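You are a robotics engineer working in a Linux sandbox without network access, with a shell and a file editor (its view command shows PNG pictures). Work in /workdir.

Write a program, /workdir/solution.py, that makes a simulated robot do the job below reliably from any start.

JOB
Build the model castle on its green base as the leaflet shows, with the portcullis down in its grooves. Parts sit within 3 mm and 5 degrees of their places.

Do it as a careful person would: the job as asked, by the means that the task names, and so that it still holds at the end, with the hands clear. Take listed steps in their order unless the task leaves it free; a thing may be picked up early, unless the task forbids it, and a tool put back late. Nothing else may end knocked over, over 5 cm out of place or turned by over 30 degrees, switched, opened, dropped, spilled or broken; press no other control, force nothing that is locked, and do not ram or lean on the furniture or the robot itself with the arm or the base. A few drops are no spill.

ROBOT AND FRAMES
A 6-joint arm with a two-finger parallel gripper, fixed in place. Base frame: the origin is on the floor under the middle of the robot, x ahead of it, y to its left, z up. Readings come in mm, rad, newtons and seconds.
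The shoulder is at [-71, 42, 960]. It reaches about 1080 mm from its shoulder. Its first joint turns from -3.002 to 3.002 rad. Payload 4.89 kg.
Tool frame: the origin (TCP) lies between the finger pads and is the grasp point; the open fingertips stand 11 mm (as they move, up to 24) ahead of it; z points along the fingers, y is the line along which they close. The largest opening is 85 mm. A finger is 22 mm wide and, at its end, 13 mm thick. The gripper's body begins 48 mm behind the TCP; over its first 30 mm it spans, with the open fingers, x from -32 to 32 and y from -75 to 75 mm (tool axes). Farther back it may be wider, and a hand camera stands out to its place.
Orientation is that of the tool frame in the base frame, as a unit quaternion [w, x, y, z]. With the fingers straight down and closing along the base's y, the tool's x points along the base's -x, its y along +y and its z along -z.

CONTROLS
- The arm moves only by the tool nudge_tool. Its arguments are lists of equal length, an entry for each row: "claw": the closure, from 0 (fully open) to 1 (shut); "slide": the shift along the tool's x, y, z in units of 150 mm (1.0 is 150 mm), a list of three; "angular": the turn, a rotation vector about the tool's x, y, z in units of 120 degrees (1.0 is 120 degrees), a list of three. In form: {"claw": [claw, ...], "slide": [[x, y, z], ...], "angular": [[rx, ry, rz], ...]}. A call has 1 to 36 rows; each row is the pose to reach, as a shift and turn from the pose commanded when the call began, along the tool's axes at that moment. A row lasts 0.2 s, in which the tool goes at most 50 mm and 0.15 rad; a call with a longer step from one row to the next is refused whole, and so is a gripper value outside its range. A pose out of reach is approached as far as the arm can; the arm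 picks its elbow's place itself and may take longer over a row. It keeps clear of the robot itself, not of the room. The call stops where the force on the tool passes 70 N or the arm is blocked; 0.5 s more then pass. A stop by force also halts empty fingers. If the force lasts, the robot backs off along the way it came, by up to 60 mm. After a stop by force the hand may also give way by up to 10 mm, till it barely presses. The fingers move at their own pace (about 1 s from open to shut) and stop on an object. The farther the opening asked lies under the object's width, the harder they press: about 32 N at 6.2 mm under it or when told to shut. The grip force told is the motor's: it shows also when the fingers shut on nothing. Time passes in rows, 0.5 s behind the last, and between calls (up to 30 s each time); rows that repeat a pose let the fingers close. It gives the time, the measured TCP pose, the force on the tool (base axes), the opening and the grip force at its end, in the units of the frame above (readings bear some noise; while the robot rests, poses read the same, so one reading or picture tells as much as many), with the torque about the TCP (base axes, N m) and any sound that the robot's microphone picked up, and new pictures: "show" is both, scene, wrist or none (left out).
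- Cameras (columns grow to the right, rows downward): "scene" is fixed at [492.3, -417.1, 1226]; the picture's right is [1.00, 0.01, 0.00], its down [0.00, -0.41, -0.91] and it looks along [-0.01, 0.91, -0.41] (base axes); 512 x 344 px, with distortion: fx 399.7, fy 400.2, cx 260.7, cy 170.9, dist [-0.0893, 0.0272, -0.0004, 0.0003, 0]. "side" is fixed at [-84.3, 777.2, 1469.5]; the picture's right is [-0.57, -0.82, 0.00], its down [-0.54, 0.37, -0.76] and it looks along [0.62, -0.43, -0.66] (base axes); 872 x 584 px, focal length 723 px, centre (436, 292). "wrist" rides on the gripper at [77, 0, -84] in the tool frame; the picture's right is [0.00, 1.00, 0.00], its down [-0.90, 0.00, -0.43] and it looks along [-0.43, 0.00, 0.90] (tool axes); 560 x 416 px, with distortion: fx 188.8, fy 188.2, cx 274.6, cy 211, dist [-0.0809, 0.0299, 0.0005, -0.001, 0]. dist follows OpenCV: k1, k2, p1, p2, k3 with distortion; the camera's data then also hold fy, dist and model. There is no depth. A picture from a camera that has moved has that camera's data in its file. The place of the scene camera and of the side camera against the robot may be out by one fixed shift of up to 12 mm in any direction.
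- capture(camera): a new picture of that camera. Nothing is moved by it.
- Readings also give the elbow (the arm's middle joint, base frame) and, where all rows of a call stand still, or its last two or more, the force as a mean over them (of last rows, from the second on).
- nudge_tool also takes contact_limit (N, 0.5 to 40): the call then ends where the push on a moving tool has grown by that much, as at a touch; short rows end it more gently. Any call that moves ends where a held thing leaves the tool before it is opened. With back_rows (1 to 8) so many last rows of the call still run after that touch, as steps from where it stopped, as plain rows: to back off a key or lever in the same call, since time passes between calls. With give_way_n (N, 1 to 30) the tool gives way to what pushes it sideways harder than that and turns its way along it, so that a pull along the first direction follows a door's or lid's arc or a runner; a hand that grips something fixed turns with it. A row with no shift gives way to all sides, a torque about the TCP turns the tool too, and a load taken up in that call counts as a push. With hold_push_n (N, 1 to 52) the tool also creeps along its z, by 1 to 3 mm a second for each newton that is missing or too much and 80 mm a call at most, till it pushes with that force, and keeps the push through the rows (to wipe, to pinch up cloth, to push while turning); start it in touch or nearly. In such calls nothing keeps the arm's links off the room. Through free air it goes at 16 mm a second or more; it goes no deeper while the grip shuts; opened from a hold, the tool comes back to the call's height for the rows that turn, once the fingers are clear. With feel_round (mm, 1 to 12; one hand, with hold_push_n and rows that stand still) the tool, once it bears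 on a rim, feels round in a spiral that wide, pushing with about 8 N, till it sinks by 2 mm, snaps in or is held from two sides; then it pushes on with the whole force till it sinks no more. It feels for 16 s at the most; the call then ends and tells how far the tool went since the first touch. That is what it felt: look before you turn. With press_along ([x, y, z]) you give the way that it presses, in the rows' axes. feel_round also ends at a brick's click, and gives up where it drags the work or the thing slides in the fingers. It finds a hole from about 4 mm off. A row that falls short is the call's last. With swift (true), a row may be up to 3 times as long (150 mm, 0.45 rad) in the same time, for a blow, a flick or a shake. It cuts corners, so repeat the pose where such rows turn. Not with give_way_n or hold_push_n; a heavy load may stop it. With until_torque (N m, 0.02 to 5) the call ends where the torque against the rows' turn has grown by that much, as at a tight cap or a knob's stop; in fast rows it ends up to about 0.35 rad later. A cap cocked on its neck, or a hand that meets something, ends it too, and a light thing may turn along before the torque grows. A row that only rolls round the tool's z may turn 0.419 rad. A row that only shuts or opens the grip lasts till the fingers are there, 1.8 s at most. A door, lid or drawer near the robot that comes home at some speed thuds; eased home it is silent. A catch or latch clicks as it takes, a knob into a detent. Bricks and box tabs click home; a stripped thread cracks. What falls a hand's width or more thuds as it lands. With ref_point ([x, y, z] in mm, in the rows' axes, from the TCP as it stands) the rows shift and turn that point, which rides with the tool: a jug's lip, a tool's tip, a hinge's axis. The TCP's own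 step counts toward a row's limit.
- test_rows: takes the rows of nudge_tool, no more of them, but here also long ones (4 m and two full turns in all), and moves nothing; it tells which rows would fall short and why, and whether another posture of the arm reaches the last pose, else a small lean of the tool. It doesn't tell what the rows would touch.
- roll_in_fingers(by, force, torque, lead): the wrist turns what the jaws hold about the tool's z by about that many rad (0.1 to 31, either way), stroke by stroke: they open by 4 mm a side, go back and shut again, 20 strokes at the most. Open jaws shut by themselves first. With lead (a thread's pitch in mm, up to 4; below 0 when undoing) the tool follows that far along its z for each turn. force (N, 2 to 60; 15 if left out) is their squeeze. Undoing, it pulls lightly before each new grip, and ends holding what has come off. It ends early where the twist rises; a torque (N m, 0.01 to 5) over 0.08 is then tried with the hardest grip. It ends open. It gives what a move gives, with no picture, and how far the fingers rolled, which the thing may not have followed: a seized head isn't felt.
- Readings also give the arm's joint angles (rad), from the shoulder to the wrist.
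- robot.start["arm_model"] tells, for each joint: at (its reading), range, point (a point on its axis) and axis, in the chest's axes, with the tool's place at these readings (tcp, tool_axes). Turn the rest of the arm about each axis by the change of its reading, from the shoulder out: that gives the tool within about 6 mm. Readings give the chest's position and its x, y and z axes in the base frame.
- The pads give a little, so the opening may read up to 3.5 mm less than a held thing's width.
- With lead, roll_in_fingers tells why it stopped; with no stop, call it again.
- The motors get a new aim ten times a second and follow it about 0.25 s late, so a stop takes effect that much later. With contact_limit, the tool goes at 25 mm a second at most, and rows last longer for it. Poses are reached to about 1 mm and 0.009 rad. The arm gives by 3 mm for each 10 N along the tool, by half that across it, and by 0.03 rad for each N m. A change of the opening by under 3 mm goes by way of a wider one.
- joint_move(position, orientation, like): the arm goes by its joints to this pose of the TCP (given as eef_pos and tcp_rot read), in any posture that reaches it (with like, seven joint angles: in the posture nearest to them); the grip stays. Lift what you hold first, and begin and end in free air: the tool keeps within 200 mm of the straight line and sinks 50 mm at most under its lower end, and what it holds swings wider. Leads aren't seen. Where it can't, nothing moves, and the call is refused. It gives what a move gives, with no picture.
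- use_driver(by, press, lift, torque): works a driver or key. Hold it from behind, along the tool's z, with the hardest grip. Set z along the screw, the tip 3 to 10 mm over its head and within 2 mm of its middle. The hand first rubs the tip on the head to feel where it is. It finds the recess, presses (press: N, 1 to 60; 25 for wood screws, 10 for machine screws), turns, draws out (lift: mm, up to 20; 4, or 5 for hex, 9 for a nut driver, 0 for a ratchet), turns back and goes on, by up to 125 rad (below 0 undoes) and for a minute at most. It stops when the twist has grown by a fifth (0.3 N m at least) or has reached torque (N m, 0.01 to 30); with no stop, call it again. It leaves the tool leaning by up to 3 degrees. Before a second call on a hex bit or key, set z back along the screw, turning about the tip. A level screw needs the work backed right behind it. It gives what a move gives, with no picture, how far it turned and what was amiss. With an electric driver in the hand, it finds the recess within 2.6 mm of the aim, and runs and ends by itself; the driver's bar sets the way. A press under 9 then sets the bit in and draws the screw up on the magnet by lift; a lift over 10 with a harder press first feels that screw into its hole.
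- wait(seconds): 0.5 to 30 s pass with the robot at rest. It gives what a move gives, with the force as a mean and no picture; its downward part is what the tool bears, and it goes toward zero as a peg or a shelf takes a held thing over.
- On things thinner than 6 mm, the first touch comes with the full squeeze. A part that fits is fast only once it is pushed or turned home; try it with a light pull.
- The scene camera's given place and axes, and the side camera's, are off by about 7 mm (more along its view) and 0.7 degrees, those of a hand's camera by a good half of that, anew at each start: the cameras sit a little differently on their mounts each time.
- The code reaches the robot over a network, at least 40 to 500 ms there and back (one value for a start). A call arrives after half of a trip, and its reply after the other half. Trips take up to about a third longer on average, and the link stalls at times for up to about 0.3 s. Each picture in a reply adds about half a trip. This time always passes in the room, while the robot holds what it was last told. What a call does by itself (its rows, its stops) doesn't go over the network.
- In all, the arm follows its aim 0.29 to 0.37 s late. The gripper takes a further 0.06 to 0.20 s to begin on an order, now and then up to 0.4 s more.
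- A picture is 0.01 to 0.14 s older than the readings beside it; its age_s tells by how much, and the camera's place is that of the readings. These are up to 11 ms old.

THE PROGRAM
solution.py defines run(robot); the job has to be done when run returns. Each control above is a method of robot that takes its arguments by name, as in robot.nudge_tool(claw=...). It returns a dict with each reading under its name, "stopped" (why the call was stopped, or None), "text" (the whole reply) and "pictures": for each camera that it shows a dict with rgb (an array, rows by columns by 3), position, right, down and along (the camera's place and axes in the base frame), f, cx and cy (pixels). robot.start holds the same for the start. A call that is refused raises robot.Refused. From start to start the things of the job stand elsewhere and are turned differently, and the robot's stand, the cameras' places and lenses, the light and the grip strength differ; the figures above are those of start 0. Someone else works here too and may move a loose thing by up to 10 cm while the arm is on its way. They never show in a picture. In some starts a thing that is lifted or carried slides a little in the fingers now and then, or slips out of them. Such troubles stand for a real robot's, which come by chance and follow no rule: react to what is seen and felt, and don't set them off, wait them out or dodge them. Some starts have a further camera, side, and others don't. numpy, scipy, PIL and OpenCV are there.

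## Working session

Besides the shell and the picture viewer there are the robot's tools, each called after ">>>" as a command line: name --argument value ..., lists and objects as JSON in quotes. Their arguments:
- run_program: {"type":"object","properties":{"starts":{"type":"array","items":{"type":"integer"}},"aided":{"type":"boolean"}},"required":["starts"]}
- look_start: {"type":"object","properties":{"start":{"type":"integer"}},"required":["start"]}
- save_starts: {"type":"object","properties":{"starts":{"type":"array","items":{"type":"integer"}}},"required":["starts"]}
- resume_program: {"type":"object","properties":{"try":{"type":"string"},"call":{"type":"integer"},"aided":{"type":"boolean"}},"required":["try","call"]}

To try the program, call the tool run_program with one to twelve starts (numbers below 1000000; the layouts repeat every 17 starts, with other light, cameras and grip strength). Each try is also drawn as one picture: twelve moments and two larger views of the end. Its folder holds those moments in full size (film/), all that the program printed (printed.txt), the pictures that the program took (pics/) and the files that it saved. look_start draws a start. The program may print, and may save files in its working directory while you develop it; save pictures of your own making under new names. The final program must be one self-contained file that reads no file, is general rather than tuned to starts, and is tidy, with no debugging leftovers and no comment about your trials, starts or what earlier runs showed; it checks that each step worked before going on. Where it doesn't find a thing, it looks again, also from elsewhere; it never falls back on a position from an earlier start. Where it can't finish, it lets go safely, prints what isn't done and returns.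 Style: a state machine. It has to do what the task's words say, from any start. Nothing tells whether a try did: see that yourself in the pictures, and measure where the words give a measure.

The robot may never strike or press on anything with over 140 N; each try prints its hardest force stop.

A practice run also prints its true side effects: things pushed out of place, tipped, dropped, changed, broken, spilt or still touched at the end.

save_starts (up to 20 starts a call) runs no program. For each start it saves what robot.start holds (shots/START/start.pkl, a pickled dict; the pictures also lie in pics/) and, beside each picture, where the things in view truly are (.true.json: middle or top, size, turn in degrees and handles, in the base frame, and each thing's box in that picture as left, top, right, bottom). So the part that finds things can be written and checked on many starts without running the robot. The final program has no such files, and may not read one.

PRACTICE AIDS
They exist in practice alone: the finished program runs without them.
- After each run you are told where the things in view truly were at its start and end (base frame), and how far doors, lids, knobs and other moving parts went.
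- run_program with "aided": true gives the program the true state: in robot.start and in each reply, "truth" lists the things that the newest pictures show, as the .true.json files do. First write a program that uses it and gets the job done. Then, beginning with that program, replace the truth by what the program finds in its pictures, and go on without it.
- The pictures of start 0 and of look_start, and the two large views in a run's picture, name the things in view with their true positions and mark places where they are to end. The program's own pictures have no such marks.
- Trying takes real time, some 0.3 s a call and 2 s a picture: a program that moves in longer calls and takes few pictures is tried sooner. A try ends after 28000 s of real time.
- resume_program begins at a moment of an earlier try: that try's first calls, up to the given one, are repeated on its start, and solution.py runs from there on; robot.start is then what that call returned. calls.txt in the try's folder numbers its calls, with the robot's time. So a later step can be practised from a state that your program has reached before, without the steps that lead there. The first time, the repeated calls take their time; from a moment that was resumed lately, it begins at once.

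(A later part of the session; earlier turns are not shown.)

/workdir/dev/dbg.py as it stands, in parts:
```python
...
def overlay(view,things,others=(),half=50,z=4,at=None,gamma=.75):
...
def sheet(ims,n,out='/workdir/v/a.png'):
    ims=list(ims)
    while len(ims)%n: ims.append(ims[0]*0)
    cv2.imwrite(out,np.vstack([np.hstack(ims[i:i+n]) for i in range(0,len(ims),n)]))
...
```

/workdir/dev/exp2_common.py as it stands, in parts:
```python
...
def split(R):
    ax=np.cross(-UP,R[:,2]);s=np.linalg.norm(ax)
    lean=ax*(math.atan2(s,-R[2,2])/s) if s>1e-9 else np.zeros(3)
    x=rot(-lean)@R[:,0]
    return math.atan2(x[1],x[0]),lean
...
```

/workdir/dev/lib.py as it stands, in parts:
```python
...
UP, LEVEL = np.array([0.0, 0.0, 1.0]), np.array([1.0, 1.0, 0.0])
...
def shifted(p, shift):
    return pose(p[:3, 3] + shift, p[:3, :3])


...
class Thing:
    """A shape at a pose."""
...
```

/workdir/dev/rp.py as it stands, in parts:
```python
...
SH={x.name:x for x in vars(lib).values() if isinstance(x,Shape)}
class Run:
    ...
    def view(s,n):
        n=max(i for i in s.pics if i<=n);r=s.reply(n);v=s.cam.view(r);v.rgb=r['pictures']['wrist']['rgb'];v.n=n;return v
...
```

>>> run_program --starts '[19,18,24,29,13,31,33,3,10,25]' --aided true

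```text
start 19: the program ran to its end; ended at 1326 s after 576 calls; force stops 0; side effects: none; picture: runs/012_start19/film.png
truly, at the start (base frame, mm): castle base middle [514.0, 302.0, 752.0], turned -44.0 degrees; tall tower drum middle [451.0, 638.0, 768.0], turned 44.0 degrees; tall tower drum middle [591.0, 582.0, 768.0], turned -123.0 degrees; tall tower drum middle [799.0, 382.0, 768.0], turned -91.0 degrees; tall tower drum middle [847.0, 288.0, 768.0], turned 31.0 degrees; short tower drum middle [357.0, 380.0, 757.0], turned -142.0 degrees; red cone roof middle [505.0, 593.0, 761.0], turned 141.0 degrees; round battlement middle [278.0, 453.0, 749.0], turned -167.0 degrees; short castle wall middle [339.0, 522.0, 761.0], turned -129.0 degrees; gate pier middle [543.0, 694.0, 767.0], turned -170.0 degrees; short tower drum middle [639.0, 421.0, 757.0], turned 70.0 degrees; red cone roof middle [792.0, 225.0, 761.0], turned -121.0 degrees; round battlement middle [629.0, 168.0, 749.0], turned 84.0 degrees; short castle wall middle [654.0, 93.0, 761.0], turned 56.0 degrees; gate pier middle [961.0, 400.0, 767.0], turned 50.0 degrees; long castle wall middle [731.0, 476.0, 761.0], turned 129.0 degrees
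truly, at the end (base frame, mm): castle base middle [514.0, 302.0, 752.0], turned -44.0 degrees; tall tower drum middle [494.0, 405.0, 786.0], turned 13.0 degrees; tall tower drum middle [411.0, 318.0, 786.0], turned -124.0 degrees; tall tower drum middle [533.0, 200.0, 786.0], turned -91.0 degrees; tall tower drum middle [617.0, 287.0, 786.0], turned 33.0 degrees; short tower drum middle [617.0, 287.0, 825.0], turned -128.0 degrees; red cone roof middle [495.0, 405.0, 857.0], turned 125.0 degrees; round battlement middle [533.0, 200.0, 817.0], turned -179.0 degrees; short castle wall middle [575.0, 244.0, 779.0], turned -134.0 degrees; gate pier middle [443.0, 287.0, 785.0], turned 136.0 degrees; short tower drum middle [495.0, 405.0, 825.0], turned 69.0 degrees; red cone roof middle [617.0, 288.0, 857.0], turned -135.0 degrees; round battlement middle [411.0, 319.0, 817.0], turned 45.0 degrees; short castle wall middle [452.0, 362.0, 779.0], turned 46.0 degrees; gate pier middle [501.0, 231.0, 785.0], turned -44.0 degrees; long castle wall middle [555.0, 346.0, 779.0], turned 136.0 degrees
The castle is built.

start 18: the program ran to its end; ended at 1086 s after 351 calls; force stops 0; side effects: none; picture: runs/012_start18/film.png
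truly, at the start (base frame, mm): castle base middle [478.0, 425.0, 752.0], turned -45.0 degrees; tall tower drum middle [364.0, 682.0, 768.0], turned -68.0 degrees; tall tower drum middle [429.0, 605.0, 768.0], turned 176.0 degrees; tall tower drum middle [605.0, 321.0, 768.0], turned 144.0 degrees; tall tower drum middle [553.0, 266.0, 768.0], turned 173.0 degrees; short tower drum middle [466.0, 682.0, 757.0], turned 21.0 degrees; red cone roof middle [299.0, 495.0, 761.0], turned 107.0 degrees; round battlement middle [265.0, 586.0, 749.0], turned -99.0 degrees; short castle wall middle [334.0, 826.0, 761.0], turned 130.0 degrees; gate pier middle [509.0, 799.0, 767.0], turned -115.0 degrees; short tower drum middle [758.0, 385.0, 757.0], turned 38.0 degrees; red cone roof middle [714.0, 513.0, 761.0], turned -44.0 degrees; round battlement middle [599.0, 185.0, 749.0], turned -54.0 degrees; short castle wall middle [677.0, 257.0, 761.0], turned 36.0 degrees; gate pier middle [693.0, 418.0, 767.0], turned 43.0 degrees; long castle wall middle [587.0, 678.0, 761.0], turned -53.0 degrees
truly, at the end (base frame, mm): castle base middle [478.0, 425.0, 752.0], turned -45.0 degrees; tall tower drum middle [376.0, 442.0, 786.0], turned -100.0 degrees; tall tower drum middle [581.0, 406.0, 786.0], turned 145.0 degrees; tall tower drum middle [554.0, 204.0, 760.0], turned 87.0 degrees; tall tower drum middle [461.0, 527.0, 786.0], turned -152.0 degrees; short tower drum middle [466.0, 682.0, 757.0], turned 21.0 degrees; red cone roof middle [299.0, 495.0, 761.0], turned 107.0 degrees; round battlement middle [265.0, 586.0, 749.0], turned -99.0 degrees; short castle wall middle [334.0, 826.0, 761.0], turned 130.0 degrees; gate pier middle [509.0, 799.0, 767.0], turned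 -115.0 degrees; short tower drum middle [758.0, 385.0, 757.0], turned 38.0 degrees; red cone roof middle [714.0, 513.0, 761.0], turned -44.0 degrees; round battlement middle [602.0, 178.0, 749.0], turned -42.0 degrees; short castle wall middle [677.0, 257.0, 761.0], turned 36.0 degrees; gate pier middle [693.0, 418.0, 767.0], turned 43.0 degrees; long castle wall middle [587.0, 678.0, 761.0], turned -53.0 degrees
Stopped, since I could not find a missing part. Not built in: tall drum, long wall, short wall, short wall, gate pier, gate pier, portcullis, lintel, battlement, battlement, short drum, short drum, cone roof, cone roof, keep roof, turret

start 24: the program ran to its end; ended at 1275 s after 604 calls; force stops 0; side effects: none; picture: runs/012_start24/film.png
truly, at the start (base frame, mm): castle base middle [590.0, 393.0, 752.0], turned -45.0 degrees; tall tower drum middle [639.0, 674.0, 768.0], turned 35.0 degrees; tall tower drum middle [462.0, 621.0, 768.0], turned -171.0 degrees; tall tower drum middle [870.0, 461.0, 768.0], turned -171.0 degrees; tall tower drum middle [929.0, 390.0, 768.0], turned -5.0 degrees; short tower drum middle [507.0, 760.0, 757.0], turned 102.0 degrees; red cone roof middle [575.0, 617.0, 761.0], turned -173.0 degrees; round battlement middle [416.0, 461.0, 749.0], turned -36.0 degrees; short castle wall middle [413.0, 582.0, 761.0], turned 146.0 degrees; gate pier middle [499.0, 556.0, 767.0], turned -178.0 degrees; short tower drum middle [874.0, 342.0, 757.0], turned -39.0 degrees; red cone roof middle [810.0, 364.0, 761.0], turned -45.0 degrees; round battlement middle [747.0, 183.0, 749.0], turned -25.0 degrees; short castle wall middle [823.0, 244.0, 761.0], turned -7.0 degrees; gate pier middle [760.0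, 339.0, 767.0], turned -25.0 degrees; long castle wall middle [770.0, 547.0, 761.0], turned 153.0 degrees
truly, at the end (base frame, mm): castle base middle [590.0, 393.0, 752.0], turned -45.0 degrees; tall tower drum middle [693.0, 375.0, 786.0], turned 3.0 degrees; tall tower drum middle [572.0, 495.0, 786.0], turned 169.0 degrees; tall tower drum middle [488.0, 411.0, 786.0], turned -170.0 degrees; tall tower drum middle [608.0, 290.0, 786.0], turned -6.0 degrees; short tower drum middle [692.0, 375.0, 825.0], turned 59.0 degrees; red cone roof middle [573.0, 494.0, 857.0], turned 167.0 degrees; round battlement middle [609.0, 290.0, 817.0], turned -89.0 degrees; short castle wall middle [650.0, 333.0, 779.0], turned -135.0 degrees; gate pier middle [519.0, 378.0, 785.0], turned 134.0 degrees; short tower drum middle [572.0, 495.0, 825.0], turned -23.0 degrees; red cone roof middle [692.0, 375.0, 857.0], turned -90.0 degrees; round battlement middle [488.0, 411.0, 817.0], turned -90.0 degrees; short castle wall middle [530.0, 453.0, 779.0], turned 45.0 degrees; gate pier middle [576.0, 322.0, 785.0], turned -44.0 degrees; long castle wall middle [632.0, 435.0, 779.0], turned 135.0 degrees
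The castle is built.

start 29: the program ran to its end; ended at 1423 s after 567 calls; force stops 0; side effects: none; picture: runs/012_start29/film.png
truly, at the start (base frame, mm): castle base middle [512.0, 471.0, 752.0], turned -45.0 degrees; tall tower drum middle [453.0, 854.0, 768.0], turned 142.0 degrees; tall tower drum middle [417.0, 793.0, 768.0], turned 118.0 degrees; tall tower drum middle [715.0, 410.0, 768.0], turned -50.0 degrees; tall tower drum middle [853.0, 461.0, 768.0], turned 5.0 degrees; short tower drum middle [500.0, 715.0, 757.0], turned -173.0 degrees; red cone roof middle [558.0, 632.0, 761.0], turned 88.0 degrees; round battlement middle [448.0, 661.0, 749.0], turned 47.0 degrees; short castle wall middle [315.0, 639.0, 761.0], turned 77.0 degrees; gate pier middle [524.0, 829.0, 767.0], turned -121.0 degrees; short tower drum middle [770.0, 321.0, 757.0], turned -58.0 degrees; red cone roof middle [782.0, 542.0, 761.0], turned 134.0 degrees; round battlement middle [692.0, 267.0, 749.0], turned 114.0 degrees; short castle wall middle [615.0, 320.0, 761.0], turned -38.0 degrees; gate pier middle [569.0, 275.0, 767.0], turned -12.0 degrees; long castle wall middle [608.0, 713.0, 761.0], turned 118.0 degrees
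truly, at the end (base frame, mm): castle base middle [512.0, 471.0, 752.0], turned -45.0 degrees; tall tower drum middle [530.0, 369.0, 786.0], turned 159.0 degrees; tall tower drum middle [493.0, 574.0, 786.0], turned 102.0 degrees; tall tower drum middle [614.0, 454.0, 786.0], turned -49.0 degrees; tall tower drum middle [409.0, 489.0, 786.0], turned 34.0 degrees; short tower drum middle [614.0, 454.0, 825.0], turned 172.0 degrees; red cone roof middle [493.0, 574.0, 857.0], turned 150.0 degrees; round battlement middle [409.0, 489.0, 817.0], turned -45.0 degrees; short castle wall middle [451.0, 531.0, 779.0], turned 45.0 degrees; gate pier middle [498.0, 401.0, 785.0], turned -46.0 degrees; short tower drum middle [493.0, 574.0, 825.0], turned -31.0 degrees; red cone roof middle [614.0, 455.0, 857.0], turned 135.0 degrees; round battlement middle [529.0, 369.0, 817.0], turned 46.0 degrees; short castle wall middle [571.0, 411.0, 779.0], turned 45.0 degrees; gate pier middle [441.0, 457.0, 785.0], turned 136.0 degrees; long castle wall middle [554.0, 514.0, 779.0], turned -45.0 degrees
The castle is built.

start 13: the program ran to its end; ended at 967 s after 388 calls; force stops 0; side effects: none; picture: runs/012_start13/film.png
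truly, at the start (base frame, mm): castle base middle [540.0, 66.0, 752.0], turned -94.0 degrees; tall tower drum middle [701.0, 388.0, 768.0], turned 166.0 degrees; tall tower drum middle [748.0, 308.0, 768.0], turned -115.0 degrees; tall tower drum middle [884.0, -214.0, 768.0], turned 14.0 degrees; tall tower drum middle [656.0, -134.0, 768.0], turned -117.0 degrees; short tower drum middle [661.0, 314.0, 757.0], turned 10.0 degrees; red cone roof middle [630.0, 251.0, 761.0], turned -92.0 degrees; round battlement middle [456.0, 284.0, 749.0], turned 60.0 degrees; short castle wall middle [543.0, 301.0, 761.0], turned -175.0 degrees; gate pier middle [777.0, 427.0, 767.0], turned 144.0 degrees; short tower drum middle [568.0, -221.0, 757.0], turned 35.0 degrees; red cone roof middle [552.0, -150.0, 761.0], turned 145.0 degrees; round battlement middle [467.0, -94.0, 749.0], turned -1.0 degrees; short castle wall middle [557.0, -87.0, 761.0], turned -12.0 degrees; gate pier middle [645.0, -200.0, 767.0], turned -179.0 degrees; long castle wall middle [773.0, 165.0, 761.0], turned -86.0 degrees
truly, at the end (base frame, mm): castle base middle [540.0, 66.0, 752.0], turned -94.0 degrees; tall tower drum middle [474.0, -15.0, 786.0], turned 150.0 degrees; tall tower drum middle [605.0, 146.0, 786.0], turned -129.0 degrees; tall tower drum middle [594.0, -23.0, 786.0], turned 15.0 degrees; tall tower drum middle [485.0, 155.0, 786.0], turned -73.0 degrees; short tower drum middle [661.0, 314.0, 757.0], turned 10.0 degrees; red cone roof middle [630.0, 251.0, 761.0], turned -92.0 degrees; round battlement middle [456.0, 284.0, 749.0], turned 60.0 degrees; short castle wall middle [545.0, 151.0, 779.0], turned 176.0 degrees; gate pier middle [483.0, 110.0, 785.0], turned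 86.0 degrees; short tower drum middle [568.0, -221.0, 757.0], turned 35.0 degrees; red cone roof middle [552.0, -150.0, 761.0], turned 145.0 degrees; round battlement middle [467.0, -94.0, 749.0], turned -1.0 degrees; short castle wall middle [534.0, -19.0, 779.0], turned -4.0 degrees; gate pier middle [645.0, -200.0, 767.0], turned -179.0 degrees; long castle wall middle [600.0, 62.0, 779.0], turned -94.0 degrees
Stopped, since I could not go to the part. Not built in: gate pier, portcullis, lintel, battlement, battlement, short drum, short drum, cone roof, cone roof, keep roof, turret

start 31: the program ran to its end; ended at 1075 s after 451 calls; force stops 0; side effects: none; picture: runs/012_start31/film.png
truly, at the start (base frame, mm): castle base middle [489.0, 437.0, 752.0], turned -43.0 degrees; tall tower drum middle [496.0, 737.0, 768.0], turned -161.0 degrees; tall tower drum middle [308.0, 488.0, 768.0], turned -3.0 degrees; tall tower drum middle [922.0, 492.0, 768.0], turned -82.0 degrees; tall tower drum middle [817.0, 408.0, 768.0], turned -156.0 degrees; short tower drum middle [487.0, 645.0, 757.0], turned 100.0 degrees; red cone roof middle [363.0, 821.0, 761.0], turned -24.0 degrees; round battlement middle [243.0, 537.0, 749.0], turned 167.0 degrees; short castle wall middle [313.0, 613.0, 761.0], turned 24.0 degrees; gate pier middle [393.0, 725.0, 767.0], turned -139.0 degrees; short tower drum middle [652.0, 350.0, 757.0], turned 24.0 degrees; red cone roof middle [714.0, 401.0, 761.0], turned -105.0 degrees; round battlement middle [554.0, 269.0, 749.0], turned -95.0 degrees; short castle wall middle [655.0, 203.0, 761.0], turned 76.0 degrees; gate pier middle [660.0, 485.0, 767.0], turned -31.0 degrees; long castle wall middle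 [608.0, 640.0, 761.0], turned -48.0 degrees
truly, at the end (base frame, mm): castle base middle [489.0, 437.0, 752.0], turned -43.0 degrees; tall tower drum middle [387.0, 452.0, 786.0], turned -161.0 degrees; tall tower drum middle [592.0, 422.0, 786.0], turned -17.0 degrees; tall tower drum middle [510.0, 335.0, 786.0], turned 37.0 degrees; tall tower drum middle [469.0, 539.0, 786.0], turned -127.0 degrees; short tower drum middle [487.0, 645.0, 757.0], turned 100.0 degrees; red cone roof middle [363.0, 821.0, 761.0], turned -24.0 degrees; round battlement middle [510.0, 335.0, 817.0], turned 47.0 degrees; short castle wall middle [428.0, 495.0, 779.0], turned 47.0 degrees; gate pier middle [419.0, 421.0, 785.0], turned 136.0 degrees; short tower drum middle [652.0, 350.0, 757.0], turned 24.0 degrees; red cone roof middle [714.0, 401.0, 761.0], turned -105.0 degrees; round battlement middle [387.0, 452.0, 817.0], turned -134.0 degrees; short castle wall middle [551.0, 379.0, 779.0], turned 47.0 degrees; gate pier middle [478.0, 366.0, 785.0], turned -44.0 degrees; long castle wall middle [530.0, 481.0, 779.0], turned -43.0 degrees
Stopped, since there is no room to set the battlement down. Not built in: battlement, short drum, short drum, cone roof, cone roof, keep roof, turret

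start 33: the program ran to its end; ended at 1256 s after 560 calls; force stops 0; side effects: none; picture: runs/012_start33/film.png
truly, at the start (base frame, mm): castle base middle [473.0, 493.0, 752.0], turned -47.0 degrees; tall tower drum middle [250.0, 616.0, 768.0], turned 53.0 degrees; tall tower drum middle [403.0, 796.0, 768.0], turned 114.0 degrees; tall tower drum middle [738.0, 563.0, 768.0], turned 14.0 degrees; tall tower drum middle [849.0, 491.0, 768.0], turned -63.0 degrees; short tower drum middle [536.0, 792.0, 757.0], turned -150.0 degrees; red cone roof middle [407.0, 664.0, 761.0], turned 147.0 degrees; round battlement middle [468.0, 731.0, 749.0], turned -115.0 degrees; short castle wall middle [370.0, 708.0, 761.0], turned -146.0 degrees; gate pier middle [314.0, 576.0, 767.0], turned 148.0 degrees; short tower drum middle [781.0, 394.0, 757.0], turned 9.0 degrees; red cone roof middle [702.0, 426.0, 761.0], turned 83.0 degrees; round battlement middle [593.0, 249.0, 749.0], turned -13.0 degrees; short castle wall middle [676.0, 313.0, 761.0], turned 33.0 degrees; gate pier middle [549.0, 330.0, 767.0], turned 68.0 degrees; long castle wall middle [594.0, 695.0, 761.0], turned 117.0 degrees
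truly, at the end (base frame, mm): castle base middle [473.0, 493.0, 752.0], turned -47.0 degrees; tall tower drum middle [372.0, 514.0, 786.0], turned -9.0 degrees; tall tower drum middle [575.0, 472.0, 786.0], turned 85.0 degrees; tall tower drum middle [459.0, 596.0, 786.0], turned 25.0 degrees; tall tower drum middle [487.0, 390.0, 786.0], turned -19.0 degrees; short tower drum middle [575.0, 472.0, 825.0], turned -150.0 degrees; red cone roof middle [575.0, 471.0, 857.0], turned 87.0 degrees; round battlement middle [372.0, 514.0, 817.0], turned -47.0 degrees; short castle wall middle [531.0, 431.0, 779.0], turned -137.0 degrees; gate pier middle [457.0, 423.0, 785.0], turned -46.0 degrees; short tower drum middle [459.0, 596.0, 825.0], turned 55.0 degrees; red cone roof middle [459.0, 596.0, 857.0], turned 100.0 degrees; round battlement middle [486.0, 390.0, 817.0], turned -92.0 degrees; short castle wall middle [415.0, 555.0, 779.0], turned 43.0 degrees; gate pier middle [402.0, 481.0, 785.0], turned 133.0 degrees; long castle wall middle [517.0, 534.0, 779.0], turned -47.0 degrees
The castle is built.

start 3: the program ran to its end; ended at 1462 s after 642 calls; force stops 0; side effects: none; picture: runs/012_start3/film.png
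truly, at the start (base frame, mm): castle base middle [440.0, 452.0, 752.0], turned -48.0 degrees; tall tower drum middle [359.0, 828.0, 768.0], turned -52.0 degrees; tall tower drum middle [434.0, 693.0, 768.0], turned 119.0 degrees; tall tower drum middle [668.0, 514.0, 768.0], turned -63.0 degrees; tall tower drum middle [742.0, 485.0, 768.0], turned -47.0 degrees; short tower drum middle [371.0, 629.0, 757.0], turned 160.0 degrees; red cone roof middle [448.0, 804.0, 761.0], turned 131.0 degrees; round battlement middle [198.0, 595.0, 749.0], turned -16.0 degrees; short castle wall middle [263.0, 685.0, 761.0], turned -141.0 degrees; gate pier middle [282.0, 532.0, 767.0], turned 111.0 degrees; short tower drum middle [774.0, 430.0, 757.0], turned -51.0 degrees; red cone roof middle [574.0, 548.0, 761.0], turned 50.0 degrees; round battlement middle [636.0, 365.0, 749.0], turned -114.0 degrees; short castle wall middle [600.0, 260.0, 761.0], turned -94.0 degrees; gate pier middle [559.0, 334.0, 767.0], turned 135.0 degrees; long castle wall middle [511.0, 640.0, 761.0], turned -166.0 degrees
truly, at the end (base frame, mm): castle base middle [440.0, 452.0, 752.0], turned -48.0 degrees; tall tower drum middle [339.0, 476.0, 786.0], turned -67.0 degrees; tall tower drum middle [542.0, 428.0, 786.0], turned 90.0 degrees; tall tower drum middle [429.0, 556.0, 786.0], turned -48.0 degrees; tall tower drum middle [452.0, 348.0, 786.0], turned -1.0 degrees; short tower drum middle [429.0, 555.0, 825.0], turned 162.0 degrees; red cone roof middle [542.0, 428.0, 857.0], turned 100.0 degrees; round battlement middle [451.0, 348.0, 817.0], turned 176.0 degrees; short castle wall middle [497.0, 388.0, 779.0], turned -138.0 degrees; gate pier middle [369.0, 442.0, 785.0],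 turned 132.0 degrees; short tower drum middle [542.0, 428.0, 825.0], turned -97.0 degrees; red cone roof middle [429.0, 555.0, 857.0], turned 47.0 degrees; round battlement middle [339.0, 476.0, 817.0], turned -3.0 degrees; short castle wall middle [384.0, 516.0, 779.0], turned -139.0 degrees; gate pier middle [422.0, 382.0, 785.0], turned -48.0 degrees; long castle wall middle [486.0, 491.0, 779.0], turned 131.0 degrees
The castle is built.

start 10: the program ran to its end; ended at 1226 s after 550 calls; force stops 0; side effects: none; picture: runs/012_start10/film.png
truly, at the start (base frame, mm): castle base middle [555.0, 357.0, 752.0], turned -45.0 degrees; tall tower drum middle [643.0, 503.0, 768.0], turned 106.0 degrees; tall tower drum middle [547.0, 593.0, 768.0], turned -67.0 degrees; tall tower drum middle [837.0, 352.0, 768.0], turned -125.0 degrees; tall tower drum middle [799.0, 442.0, 768.0], turned 67.0 degrees; short tower drum middle [477.0, 656.0, 757.0], turned -169.0 degrees; red cone roof middle [411.0, 599.0, 761.0], turned -154.0 degrees; round battlement middle [339.0, 466.0, 749.0], turned 121.0 degrees; short castle wall middle [447.0, 735.0, 761.0], turned 176.0 degrees; gate pier middle [389.0, 420.0, 767.0], turned -48.0 degrees; short tower drum middle [856.0, 263.0, 757.0], turned 16.0 degrees; red cone roof middle [724.0, 303.0, 761.0], turned -132.0 degrees; round battlement middle [632.0, 132.0, 749.0], turned 11.0 degrees; short castle wall middle [697.0, 188.0, 761.0], turned -171.0 degrees; gate pier middle [781.0, 230.0, 767.0], turned -57.0 degrees; long castle wall middle [708.0, 530.0, 761.0], turned 122.0 degrees
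truly, at the end (base frame, mm): castle base middle [555.0, 357.0, 752.0], turned -45.0 degrees; tall tower drum middle [658.0, 340.0, 786.0], turned 91.0 degrees; tall tower drum middle [573.0, 255.0, 786.0], turned -99.0 degrees; tall tower drum middle [538.0, 460.0, 786.0], turned -109.0 degrees; tall tower drum middle [453.0, 375.0, 786.0], turned 82.0 degrees; short tower drum middle [658.0, 340.0, 825.0], turned 161.0 degrees; red cone roof middle [538.0, 460.0, 857.0], turned -107.0 degrees; round battlement middle [573.0, 255.0, 817.0], turned 45.0 degrees; short castle wall middle [615.0, 297.0, 779.0], turned -134.0 degrees; gate pier middle [542.0, 287.0, 785.0], turned -45.0 degrees; short tower drum middle [538.0, 460.0, 825.0], turned 35.0 degrees; red cone roof middle [658.0, 340.0, 857.0], turned -44.0 degrees; round battlement middle [453.0, 375.0, 817.0], turned 0.0 degrees; short castle wall middle [495.0, 418.0, 779.0], turned -135.0 degrees; gate pier middle [485.0, 343.0, 785.0], turned 135.0 degrees; long castle wall middle [598.0, 400.0, 779.0], turned 135.0 degrees
The castle is built.

start 25: the program ran to its end; ended at 1045 s after 461 calls; force stops 0; side effects: none; picture: runs/012_start25/film.png
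truly, at the start (base frame, mm): castle base middle [554.0, 425.0, 752.0], turned -50.0 degrees; tall tower drum middle [494.0, 691.0, 768.0], turned 132.0 degrees; tall tower drum middle [532.0, 743.0, 768.0], turned -161.0 degrees; tall tower drum middle [802.0, 498.0, 768.0], turned 129.0 degrees; tall tower drum middle [890.0, 437.0, 768.0], turned 58.0 degrees; short tower drum middle [429.0, 847.0, 757.0], turned 128.0 degrees; red cone roof middle [590.0, 706.0, 761.0], turned -144.0 degrees; round battlement middle [370.0, 592.0, 749.0], turned 34.0 degrees; short castle wall middle [399.0, 652.0, 761.0], turned -39.0 degrees; gate pier middle [364.0, 514.0, 767.0], turned 43.0 degrees; short tower drum middle [831.0, 325.0, 757.0], turned -127.0 degrees; red cone roof middle [744.0, 362.0, 761.0], turned -138.0 degrees; round battlement middle [718.0, 229.0, 749.0], turned -16.0 degrees; short castle wall middle [786.0, 287.0, 761.0], turned 125.0 degrees; gate pier middle [767.0, 553.0, 767.0], turned -172.0 degrees; long castle wall middle [689.0, 634.0, 761.0], turned -49.0 degrees
truly, at the end (base frame, mm): castle base middle [554.0, 425.0, 752.0], turned -50.0 degrees; tall tower drum middle [545.0, 529.0, 786.0], turned 118.0 degrees; tall tower drum middle [655.0, 397.0, 786.0], turned 170.0 degrees; tall tower drum middle [453.0, 451.0, 786.0], turned -172.0 degrees; tall tower drum middle [562.0, 321.0, 786.0], turned 60.0 degrees; short tower drum middle [429.0, 847.0, 757.0], turned 128.0 degrees; red cone roof middle [590.0, 706.0, 761.0], turned -144.0 degrees; round battlement middle [370.0, 592.0, 749.0], turned 34.0 degrees; short castle wall middle [500.0, 490.0, 779.0], turned -140.0 degrees; gate pier middle [534.0, 355.0, 785.0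], turned -50.0 degrees; short tower drum middle [831.0, 325.0, 757.0], turned -127.0 degrees; red cone roof middle [744.0, 362.0, 761.0], turned -138.0 degrees; round battlement middle [718.0, 229.0, 749.0], turned -16.0 degrees; short castle wall middle [608.0, 359.0, 779.0], turned -140.0 degrees; gate pier middle [482.0, 417.0, 785.0], turned 130.0 degrees; long castle wall middle [601.0, 463.0, 779.0], turned -50.0 degrees
Stopped, since I could not go to the part. Not built in: lintel, battlement, battlement, short drum, short drum, cone roof, cone roof, keep roof, turret
```

```bash
cd /workdir/dev; python3 sm.py 012 16 | cut -c1-170
```

```text
== 012_start10 cpu 134 calls 550 | The castle is built.
   [82] RELEASE tall drum: 4 tries
   [118] RELEASE tall drum: 4 tries
   [166] RELEASE tall drum: 3 tries
   [195] RELEASE long wall: 4 tries
== 012_start13 cpu 170 calls 388 | Stopped, since I could not go to the part. Not built in: gate pier, portcullis, lintel, ba
   [34] SEARCH keep
   [244] SEAT gate pier: SLID 0.82 [ 5.2 0.1 -3.1] [ 0.3 2.3 -0.1] 22.7 like 2135 [-0.11 -0.02 0.16 0.15 -0. ] 0.06
   [247] SET_DOWN gate pier
   [247] SET_DOWN gate pier: set down at [-111. 162. 44.] 51.1
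   [247] SET_DOWN gate pier: set down True [-0.5 -0.3 -0. ]
   [253] SEARCH gate pier
   [282] GRASP gate pier: no grasp None [ 0.3 -0.3 -3.1]
   [287] SEARCH gate pier
   [294] GRASP gate pier: no grasp None [ 0.4 0. -3.4]
   [299] SEARCH gate pier
   [306] GRASP gate pier: no grasp None [ 0.4 -0.2 -1.6]
   [311] SEARCH gate pier
   [318] GRASP gate pier: no grasp None [ 0.6 -0.5 -3.7]
   [324] SEARCH gate pier
   [331] GRASP gate pier: no grasp None [ 2.3 0.2 -1.1]
   [337] SEARCH gate pier
   ... 8 more
== 012_start18 cpu 205 calls 351 | Stopped, since I could not find a missing part. Not built in: tall drum, long wall, short 
   [85] CARRY tall drum: dropped tall drum [-10. 31. 43.]
   [88] SEARCH tall drum
   [88] SEARCH tall drum: search [('tall drum', 1)] TRUTH tall tower drum [ -15. -273. 2.] tilt 90; round battlement [ 8. -3. -1.] tilt 0
   [115] RELEASE tall drum: placed 0.87 [ 0. -0.4 -0.1] 0.2 col 0.82 TRUTH tall tower drum [ 125. -161. -27.] tilt 90; round battlement [ 8. -3. -1.] tilt 0
   [141] RELEASE tall drum: placed 0.88 [ 0.3 0. -0.1] 0.3 col 0.91 TRUTH tall tower drum [ 125. -161. -27.] tilt 90; round battlement [ 8. -3. -1.] tilt 0
   [144] SEARCH tall drum
   [144] SEARCH tall drum: search [('tall drum', 1)] TRUTH tall tower drum [ 125. -161. -27.] tilt 90; round battlement [ 8. -3. -1.] tilt 0
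   [166] SEARCH tall drum
   [166] SEARCH tall drum: search [('tall drum', 1)] TRUTH tall tower drum [ 125. -161. -27.] tilt 90; round battlement [ 8. -3. -1.] tilt 0
   [189] SEARCH tall drum
   [189] SEARCH tall drum: search [('tall drum', 1)] TRUTH tall tower drum [ 125. -161. -27.] tilt 90; round battlement [ 8. -3. -1.] tilt 0
   [212] SEARCH tall drum
   [212] SEARCH tall drum: search [('tall drum', 1)] TRUTH tall tower drum [ 125. -161. -27.] tilt 90; round battlement [ 8. -3. -1.] tilt 0
   [235] SEARCH tall drum
   [235] SEARCH tall drum: search [('tall drum', 1)] TRUTH tall tower drum [ 125. -161. -27.] tilt 90; round battlement [ 8. -3. -1.] tilt 0
   [258] SEARCH tall drum
   ... 8 more
== 012_start19 cpu 188 calls 576 | The castle is built.
   [11] SURVEY None: survey 3 20 TRUTH gate pier [ 2. 1. -1.] tilt 0
   [52] RELEASE keep: placed 0.85 [ 0. 0.1 -0.2] 0.5 col 0.84 TRUTH gate pier [ 2. 1. -1.] tilt 0
   [73] RELEASE tall drum: placed 0.88 [ 0.1 -0.4 -0.1] 0.1 col 0.83 TRUTH gate pier [ 2. 1. -1.] tilt 0
   [108] RELEASE tall drum: 3 tries
   [108] RELEASE tall drum: placed 0.89 [-1.2 -0.5 -0.1] 0.1 col 0.84 TRUTH gate pier [ 2. 1. -1.] tilt 0
   [131] RELEASE tall drum: placed 0.84 [ 0. 0.1 -0.2] 0.2 col 0.77 TRUTH tall tower drum [ 2. 0. -1.] tilt 0; gate pier [ 2. 1. -1.] tilt 0
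   [159] RELEASE tall drum: 3 tries
   [159] RELEASE tall drum: placed 0.88 [-0.9 -0.2 -0.2] 0.2 col 0.83 TRUTH tall tower drum [ 1. 2. -1.] tilt 0; gate pier [ 2. 1. -1.] tilt 0
   [184] RELEASE long wall: placed 0.66 [-0.5 0.4 0. ] 0.9 col 0.73 TRUTH tall tower drum [ 0. -2. -1.] tilt 0; gate pier [ 2. 1. -1.] tilt 0
   [206] RELEASE short wall: placed 0.64 [0. 0.1 0. ] 0.1 col 0.7 TRUTH tall tower drum [ 2. 0. -1.] tilt 0; gate pier [ 2. 1. -1.] tilt 0
   [210] SEARCH short wall
   [210] SEARCH short wall: search [] TRUTH tall tower drum [ 2. 0. -1.] tilt 0; gate pier [ 2. 1. -1.] tilt 0
   [238] RELEASE short wall: placed 0.62 [-0.5 0.5 0.1] 0.2 col 0.73 TRUTH gate pier [ 2. 1. -1.] tilt 0
   [253] SEAT gate pier: SLID 0.76 [ 5.5 -0.1 -1.8] [ 0.1 3.4 -0.4] 39.2 like 1852 [-0.02 0.06 0.15 0.21 0.19] 0.19
   [257] SET_DOWN gate pier
   [257] SET_DOWN gate pier: set down at [-176. 97. 46.] 45.9
   ... 12 more
== 012_start24 cpu 122 calls 604 | The castle is built.
   [123] RELEASE tall drum: 4 tries
   [218] RELEASE long wall: 4 tries
   [490] RELEASE cone roof: placed 0.9 [ 0.6 -2.2 0.1] 0.4 col 0.92
   [509] SEAT cone roof: SLID 0.88 [ 0.5 -0. -1.7] [ 0.1 -2.7 0.1] 22.5 like 2760 [0.11 0.14 0.17 0.17 0.14] 0.14
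   [513] SET_DOWN cone roof
   [513] SET_DOWN cone roof: set down at [179. 18. 24.] 25.0
   [513] SET_DOWN cone roof: SLID 0.90 [ 0.2 0. -1.2] [ 0. -2.1 0. ] 22.5 like 2760 [0.11 0.14 0.17 0.16 0.14] 0.14
   [513] SET_DOWN cone roof: set down True [-0.3 0.6 -1.1]
   [519] SEARCH cone roof
   [553] RELEASE cone roof: placed 0.91 [-1. -2.6 0.1] 0.4 col 0.92
   [597] INSPECT None: final short drum 0.77 2.4 0.5 col 0.64
== 012_start25 cpu 169 calls 461 | Stopped, since I could not go to the part. Not built in: lintel, battlement, battlement, s
   [86] LIFT tall drum: SLID 0.82 [ 0. 0.2 19.9] [-0.3 -0.1 0. ] 34.6 like 3887 [-0.02 0.01 0.03 0.03 0.02] 0.05
   [87] SET_DOWN tall drum
   [87] SET_DOWN tall drum: set down at [-259. 187. 65.] 4.8
   [87] SET_DOWN tall drum: set down True [ 0.8 -0. -0.2]
   [91] SEARCH tall drum
   [226] RELEASE short wall: placed 0.59 [0.1 0.6 0.1] 0.3 col 0.93
   [336] LIFT lintel: SLID 0.76 [-0.1 -0.1 19.2] [ 0.4 -1.2 0.3] 34.8 like 3666 [-0.13 -0.09 -0.02 0.02 0.01] 0.12
   [337] SET_DOWN lintel
   [337] SET_DOWN lintel: set down at [-117. 143. 46.] 4.8
   [337] SET_DOWN lintel: set down True [ 0.1 -0.3 -0.6]
   [341] SEARCH lintel
   [349] PLAN lintel: errand [-117. 142. 26.] cost 42.6 open 46 lean 45 NOTE detour
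   [363] SET_DOWN lintel
   [363] SET_DOWN lintel: set down at [-179. 101. 51.] 5.2
   [363] SET_DOWN lintel: SLID 0.88 [-1.6 -0.1 3.6] [ 0. -0.1 -0.1] 35.2 like 3620 [0.1 0.15 0.19 0.2 0.18] 0.18
   [363] SET_DOWN lintel: set down True [ 0.4 -1.2 -1.3]
   ... 25 more
== 012_start29 cpu 137 calls 567 | The castle is built.
   [48] RELEASE keep: placed 0.82 [-0.2 0.4 0.1] 0.5 col 0.96 TRUTH red cone roof [ 28. -10. -0.] tilt 0
   [75] RELEASE tall drum: placed 0.83 [-0.3 0.2 0. ] 0.2 col 0.91 TRUTH red cone roof [ 28. -10. -0.] tilt 0
   [95] RELEASE tall drum: placed 0.88 [-0.2 -0.2 0. ] 0.1 col 0.91 TRUTH red cone roof [ 28. -10. -0.] tilt 0
   [99] SEARCH tall drum
   [449] CARRY cone roof: SLID 0.91 [ 0.8 0.1 -1.8] [-0.2 -2.1 -0. ] 31.2 like 3048 [0.13 0.21 0.22 0.12 0.03] 0.13
   [451] SET_DOWN cone roof
   [451] SET_DOWN cone roof: set down at [-177. 40. 24.] 25.3
   [451] SET_DOWN cone roof: SLID 0.91 [ 0.9 0.1 -1.8] [-0.2 -2. -0.1] 31.9 like 3048 [ 0.11 0.12 0.09 0.01 -0.03] 0.11
   [451] SET_DOWN cone roof: set down True [ 0.1 0. -2. ]
   [456] SEARCH cone roof
== 012_start3 cpu 162 calls 642 | The castle is built.
   [177] CARRY short wall: SLID 0.75 [-0.3 -0.3 5.2] [ 0.6 -0.9 0. ] 25.3 like 1990 [0.24 0.12 0.11 0.16 0.19] 0.52
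   [179] SET_DOWN short wall
   [179] SET_DOWN short wall: set down at [-157. 5. 46.] 21.6
   [179] SET_DOWN short wall: SLID 0.82 [-0.4 -0.1 5.2] [ 0.2 -1. 0.1] 25.0 like 1990 [0.26 0.15 0.15 0.2 0.22] 0.53
   [179] SET_DOWN short wall: set down True [ 0.5 -0.5 -0.3]
   [185] SEARCH short wall
   [276] SEAT gate pier: SLID 0.86 [-0.4 -0. 0.3] [0.1 0. 0.2] 25.3 like 1818 [-0.01 0.07 0.09 0.03 -0. ] 0.1
   [280] SET_DOWN gate pier
   [280] SET_DOWN gate pier: set down at [187. 1. 46.] 36.3
   [280] SET_DOWN gate pier: set down True [-0.1 0.1 -0.1]
   [286] SEARCH gate pier
   [458] RELEASE short drum: 5 tries
   [501] CARRY cone roof: SLID 0.91 [ 1.4 0.1 -2.7] [-0.3 -2.4 -0.1] 24.8 like 2619 [0.06 0.16 0.2 0.14 0.02] 0.09
   [503] SET_DOWN cone roof
   [503] SET_DOWN cone roof: set down at [-178. 60. 22.] 27.6
   [503] SET_DOWN cone roof: SLID 0.92 [ 1.8 0.1 -3.2] [-0.3 -2.9 -0.1] 24.5 like 2619 [0.08 0.15 0.14 0.09 0. ] 0.12
   ... 8 more
== 012_start31 cpu 140 calls 451 | Stopped, since there is no room to set the battlement down. Not built in: battlement, shor
   [197] RELEASE short wall: placed 0.58 [0.3 0.2 0.1] 0.1 col 0.93
   [233] CARRY gate pier: SLID 0.88 [ 0. -0.5 0.2] [-0. -0.5 -0.6] 32.9 like 1934 [0.09 0.07 0.12 0.15 0.12] 0.26
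   [235] SET_DOWN gate pier
   [235] SET_DOWN gate pier: set down at [-176. -69. 47.] 31.7
   [235] SET_DOWN gate pier: SLID 0.85 [-1.2 -0.1 1. ] [-0. -1.1 0.4] 32.7 like 1934 [0.1 0.15 0.22 0.24 0.2 ] 0.22
   [235] SET_DOWN gate pier: set down True [ 0.4 -0.1 0.8]
   [240] SEARCH gate pier
   [255] LIFT gate pier: SLID 0.86 [-1. 0.1 3.3] [-0. -0.9 -0.1] 32.4 like 2081 [0.73 0.58 0.48 0.45 0.44] 0.82
   [256] SET_DOWN gate pier
   [256] SET_DOWN gate pier: set down at [ 97. 153. 50.] 4.7
   [256] SET_DOWN gate pier: set down True [-1.2 0.2 0.6]
   [262] SEARCH gate pier
   [278] CARRY gate pier: SLID 0.78 [-2.9 -0.6 9. ] [-1.2 -4.4 3.4] 32.3 like 2123 [0.18 0.17 0.15 0.13 0.12] 0.18
   [281] SET_DOWN gate pier
   [281] SET_DOWN gate pier: set down at [-240. -25. 55.] 45.1
   [281] SET_DOWN gate pier: SLID 0.88 [-5.9 0.4 16.7] [-0.4 -8.5 0.4] 32.7 like 2123 [0.2 0.2 0.18 0.14 0.1 ] 0.2
   ... 10 more
== 012_start33 cpu 137 calls 560 | The castle is built.
   [87] LIFT tall drum: SLID 0.86 [-0.3 -0.4 19.8] [ 0.5 -0.3 -0.1] 28.1 like 4429 [-0.07 -0.08 -0.04 0.03 0.07] 0.09
   [88] SET_DOWN tall drum
   [88] SET_DOWN tall drum: set down at [-270. 155. 65.] 4.7
   [88] SET_DOWN tall drum: set down True [0.1 0.8 0.1]
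   [92] SEARCH tall drum
   [432] CARRY short drum: SLID 0.80 [0.8 0.1 1.5] [-0.6 0.5 0.5] 28.7 like 3449 [0.64 0.5 0.3 0.14 0.04] 0.64
   [434] SET_DOWN short drum
   [434] SET_DOWN short drum: set down at [176. 43. 32.] 24.0
   [434] SET_DOWN short drum: SLID 0.81 [0.6 0.2 1.7] [-0.5 0. 0.3] 28.4 like 3449 [0.61 0.46 0.25 0.11 0.02] 0.61
   [434] SET_DOWN short drum: set down True [ 0. -0.8 0.2]
   [439] SEARCH short drum
```

```bash
cd /workdir/dev; cat > t25.py <<'E'
from rp import *
ims=[]
for name,n in [a.split(':') for a in sys.argv[1:]]:
    R=Run('012_start'+name);n=int(n);i=max(k for k,x in enumerate(R.snaps) if x['state']=='LIFT' and x['n']<=n);x=R.snaps[i]
    ns=[p for p in R.pics if p<x['n']][-1:]+[p for p in R.pics if p>=x['n']][:4]
    for p in ns:
        v=R.view(p);t=Thing(SH[x['part'][0]],v.tool@x['held']);ims.append(overlay(v,[Thing(t.shape,shifted(t.pose,UP*900))],at=t.middle,half=55,z=2.4))
sheet(ims,5)
E
python3 t25.py 13:244 3:276 31:233 29:449; grep -h like /workdir/runs/012*/out.txt | python3 -c "
import sys,re,numpy as np
a=np.array([[float(x) for x in re.findall(r'-?\d+\.\d*',l)] for l in sys.stdin]);m=a[:,1:4].max(1)
print(len(a),np.histogram(m,np.arange(0,1.01,.1))[0]);print(np.histogram(m-a[:,5],np.arange(-.5,1.01,.1))[0])"
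```

```text
502 [  5  10  20  16  25  50  99  68  70 137]
[  0   3   3   5   9  20  30  73 115 127  70  35  11   1   0]
```

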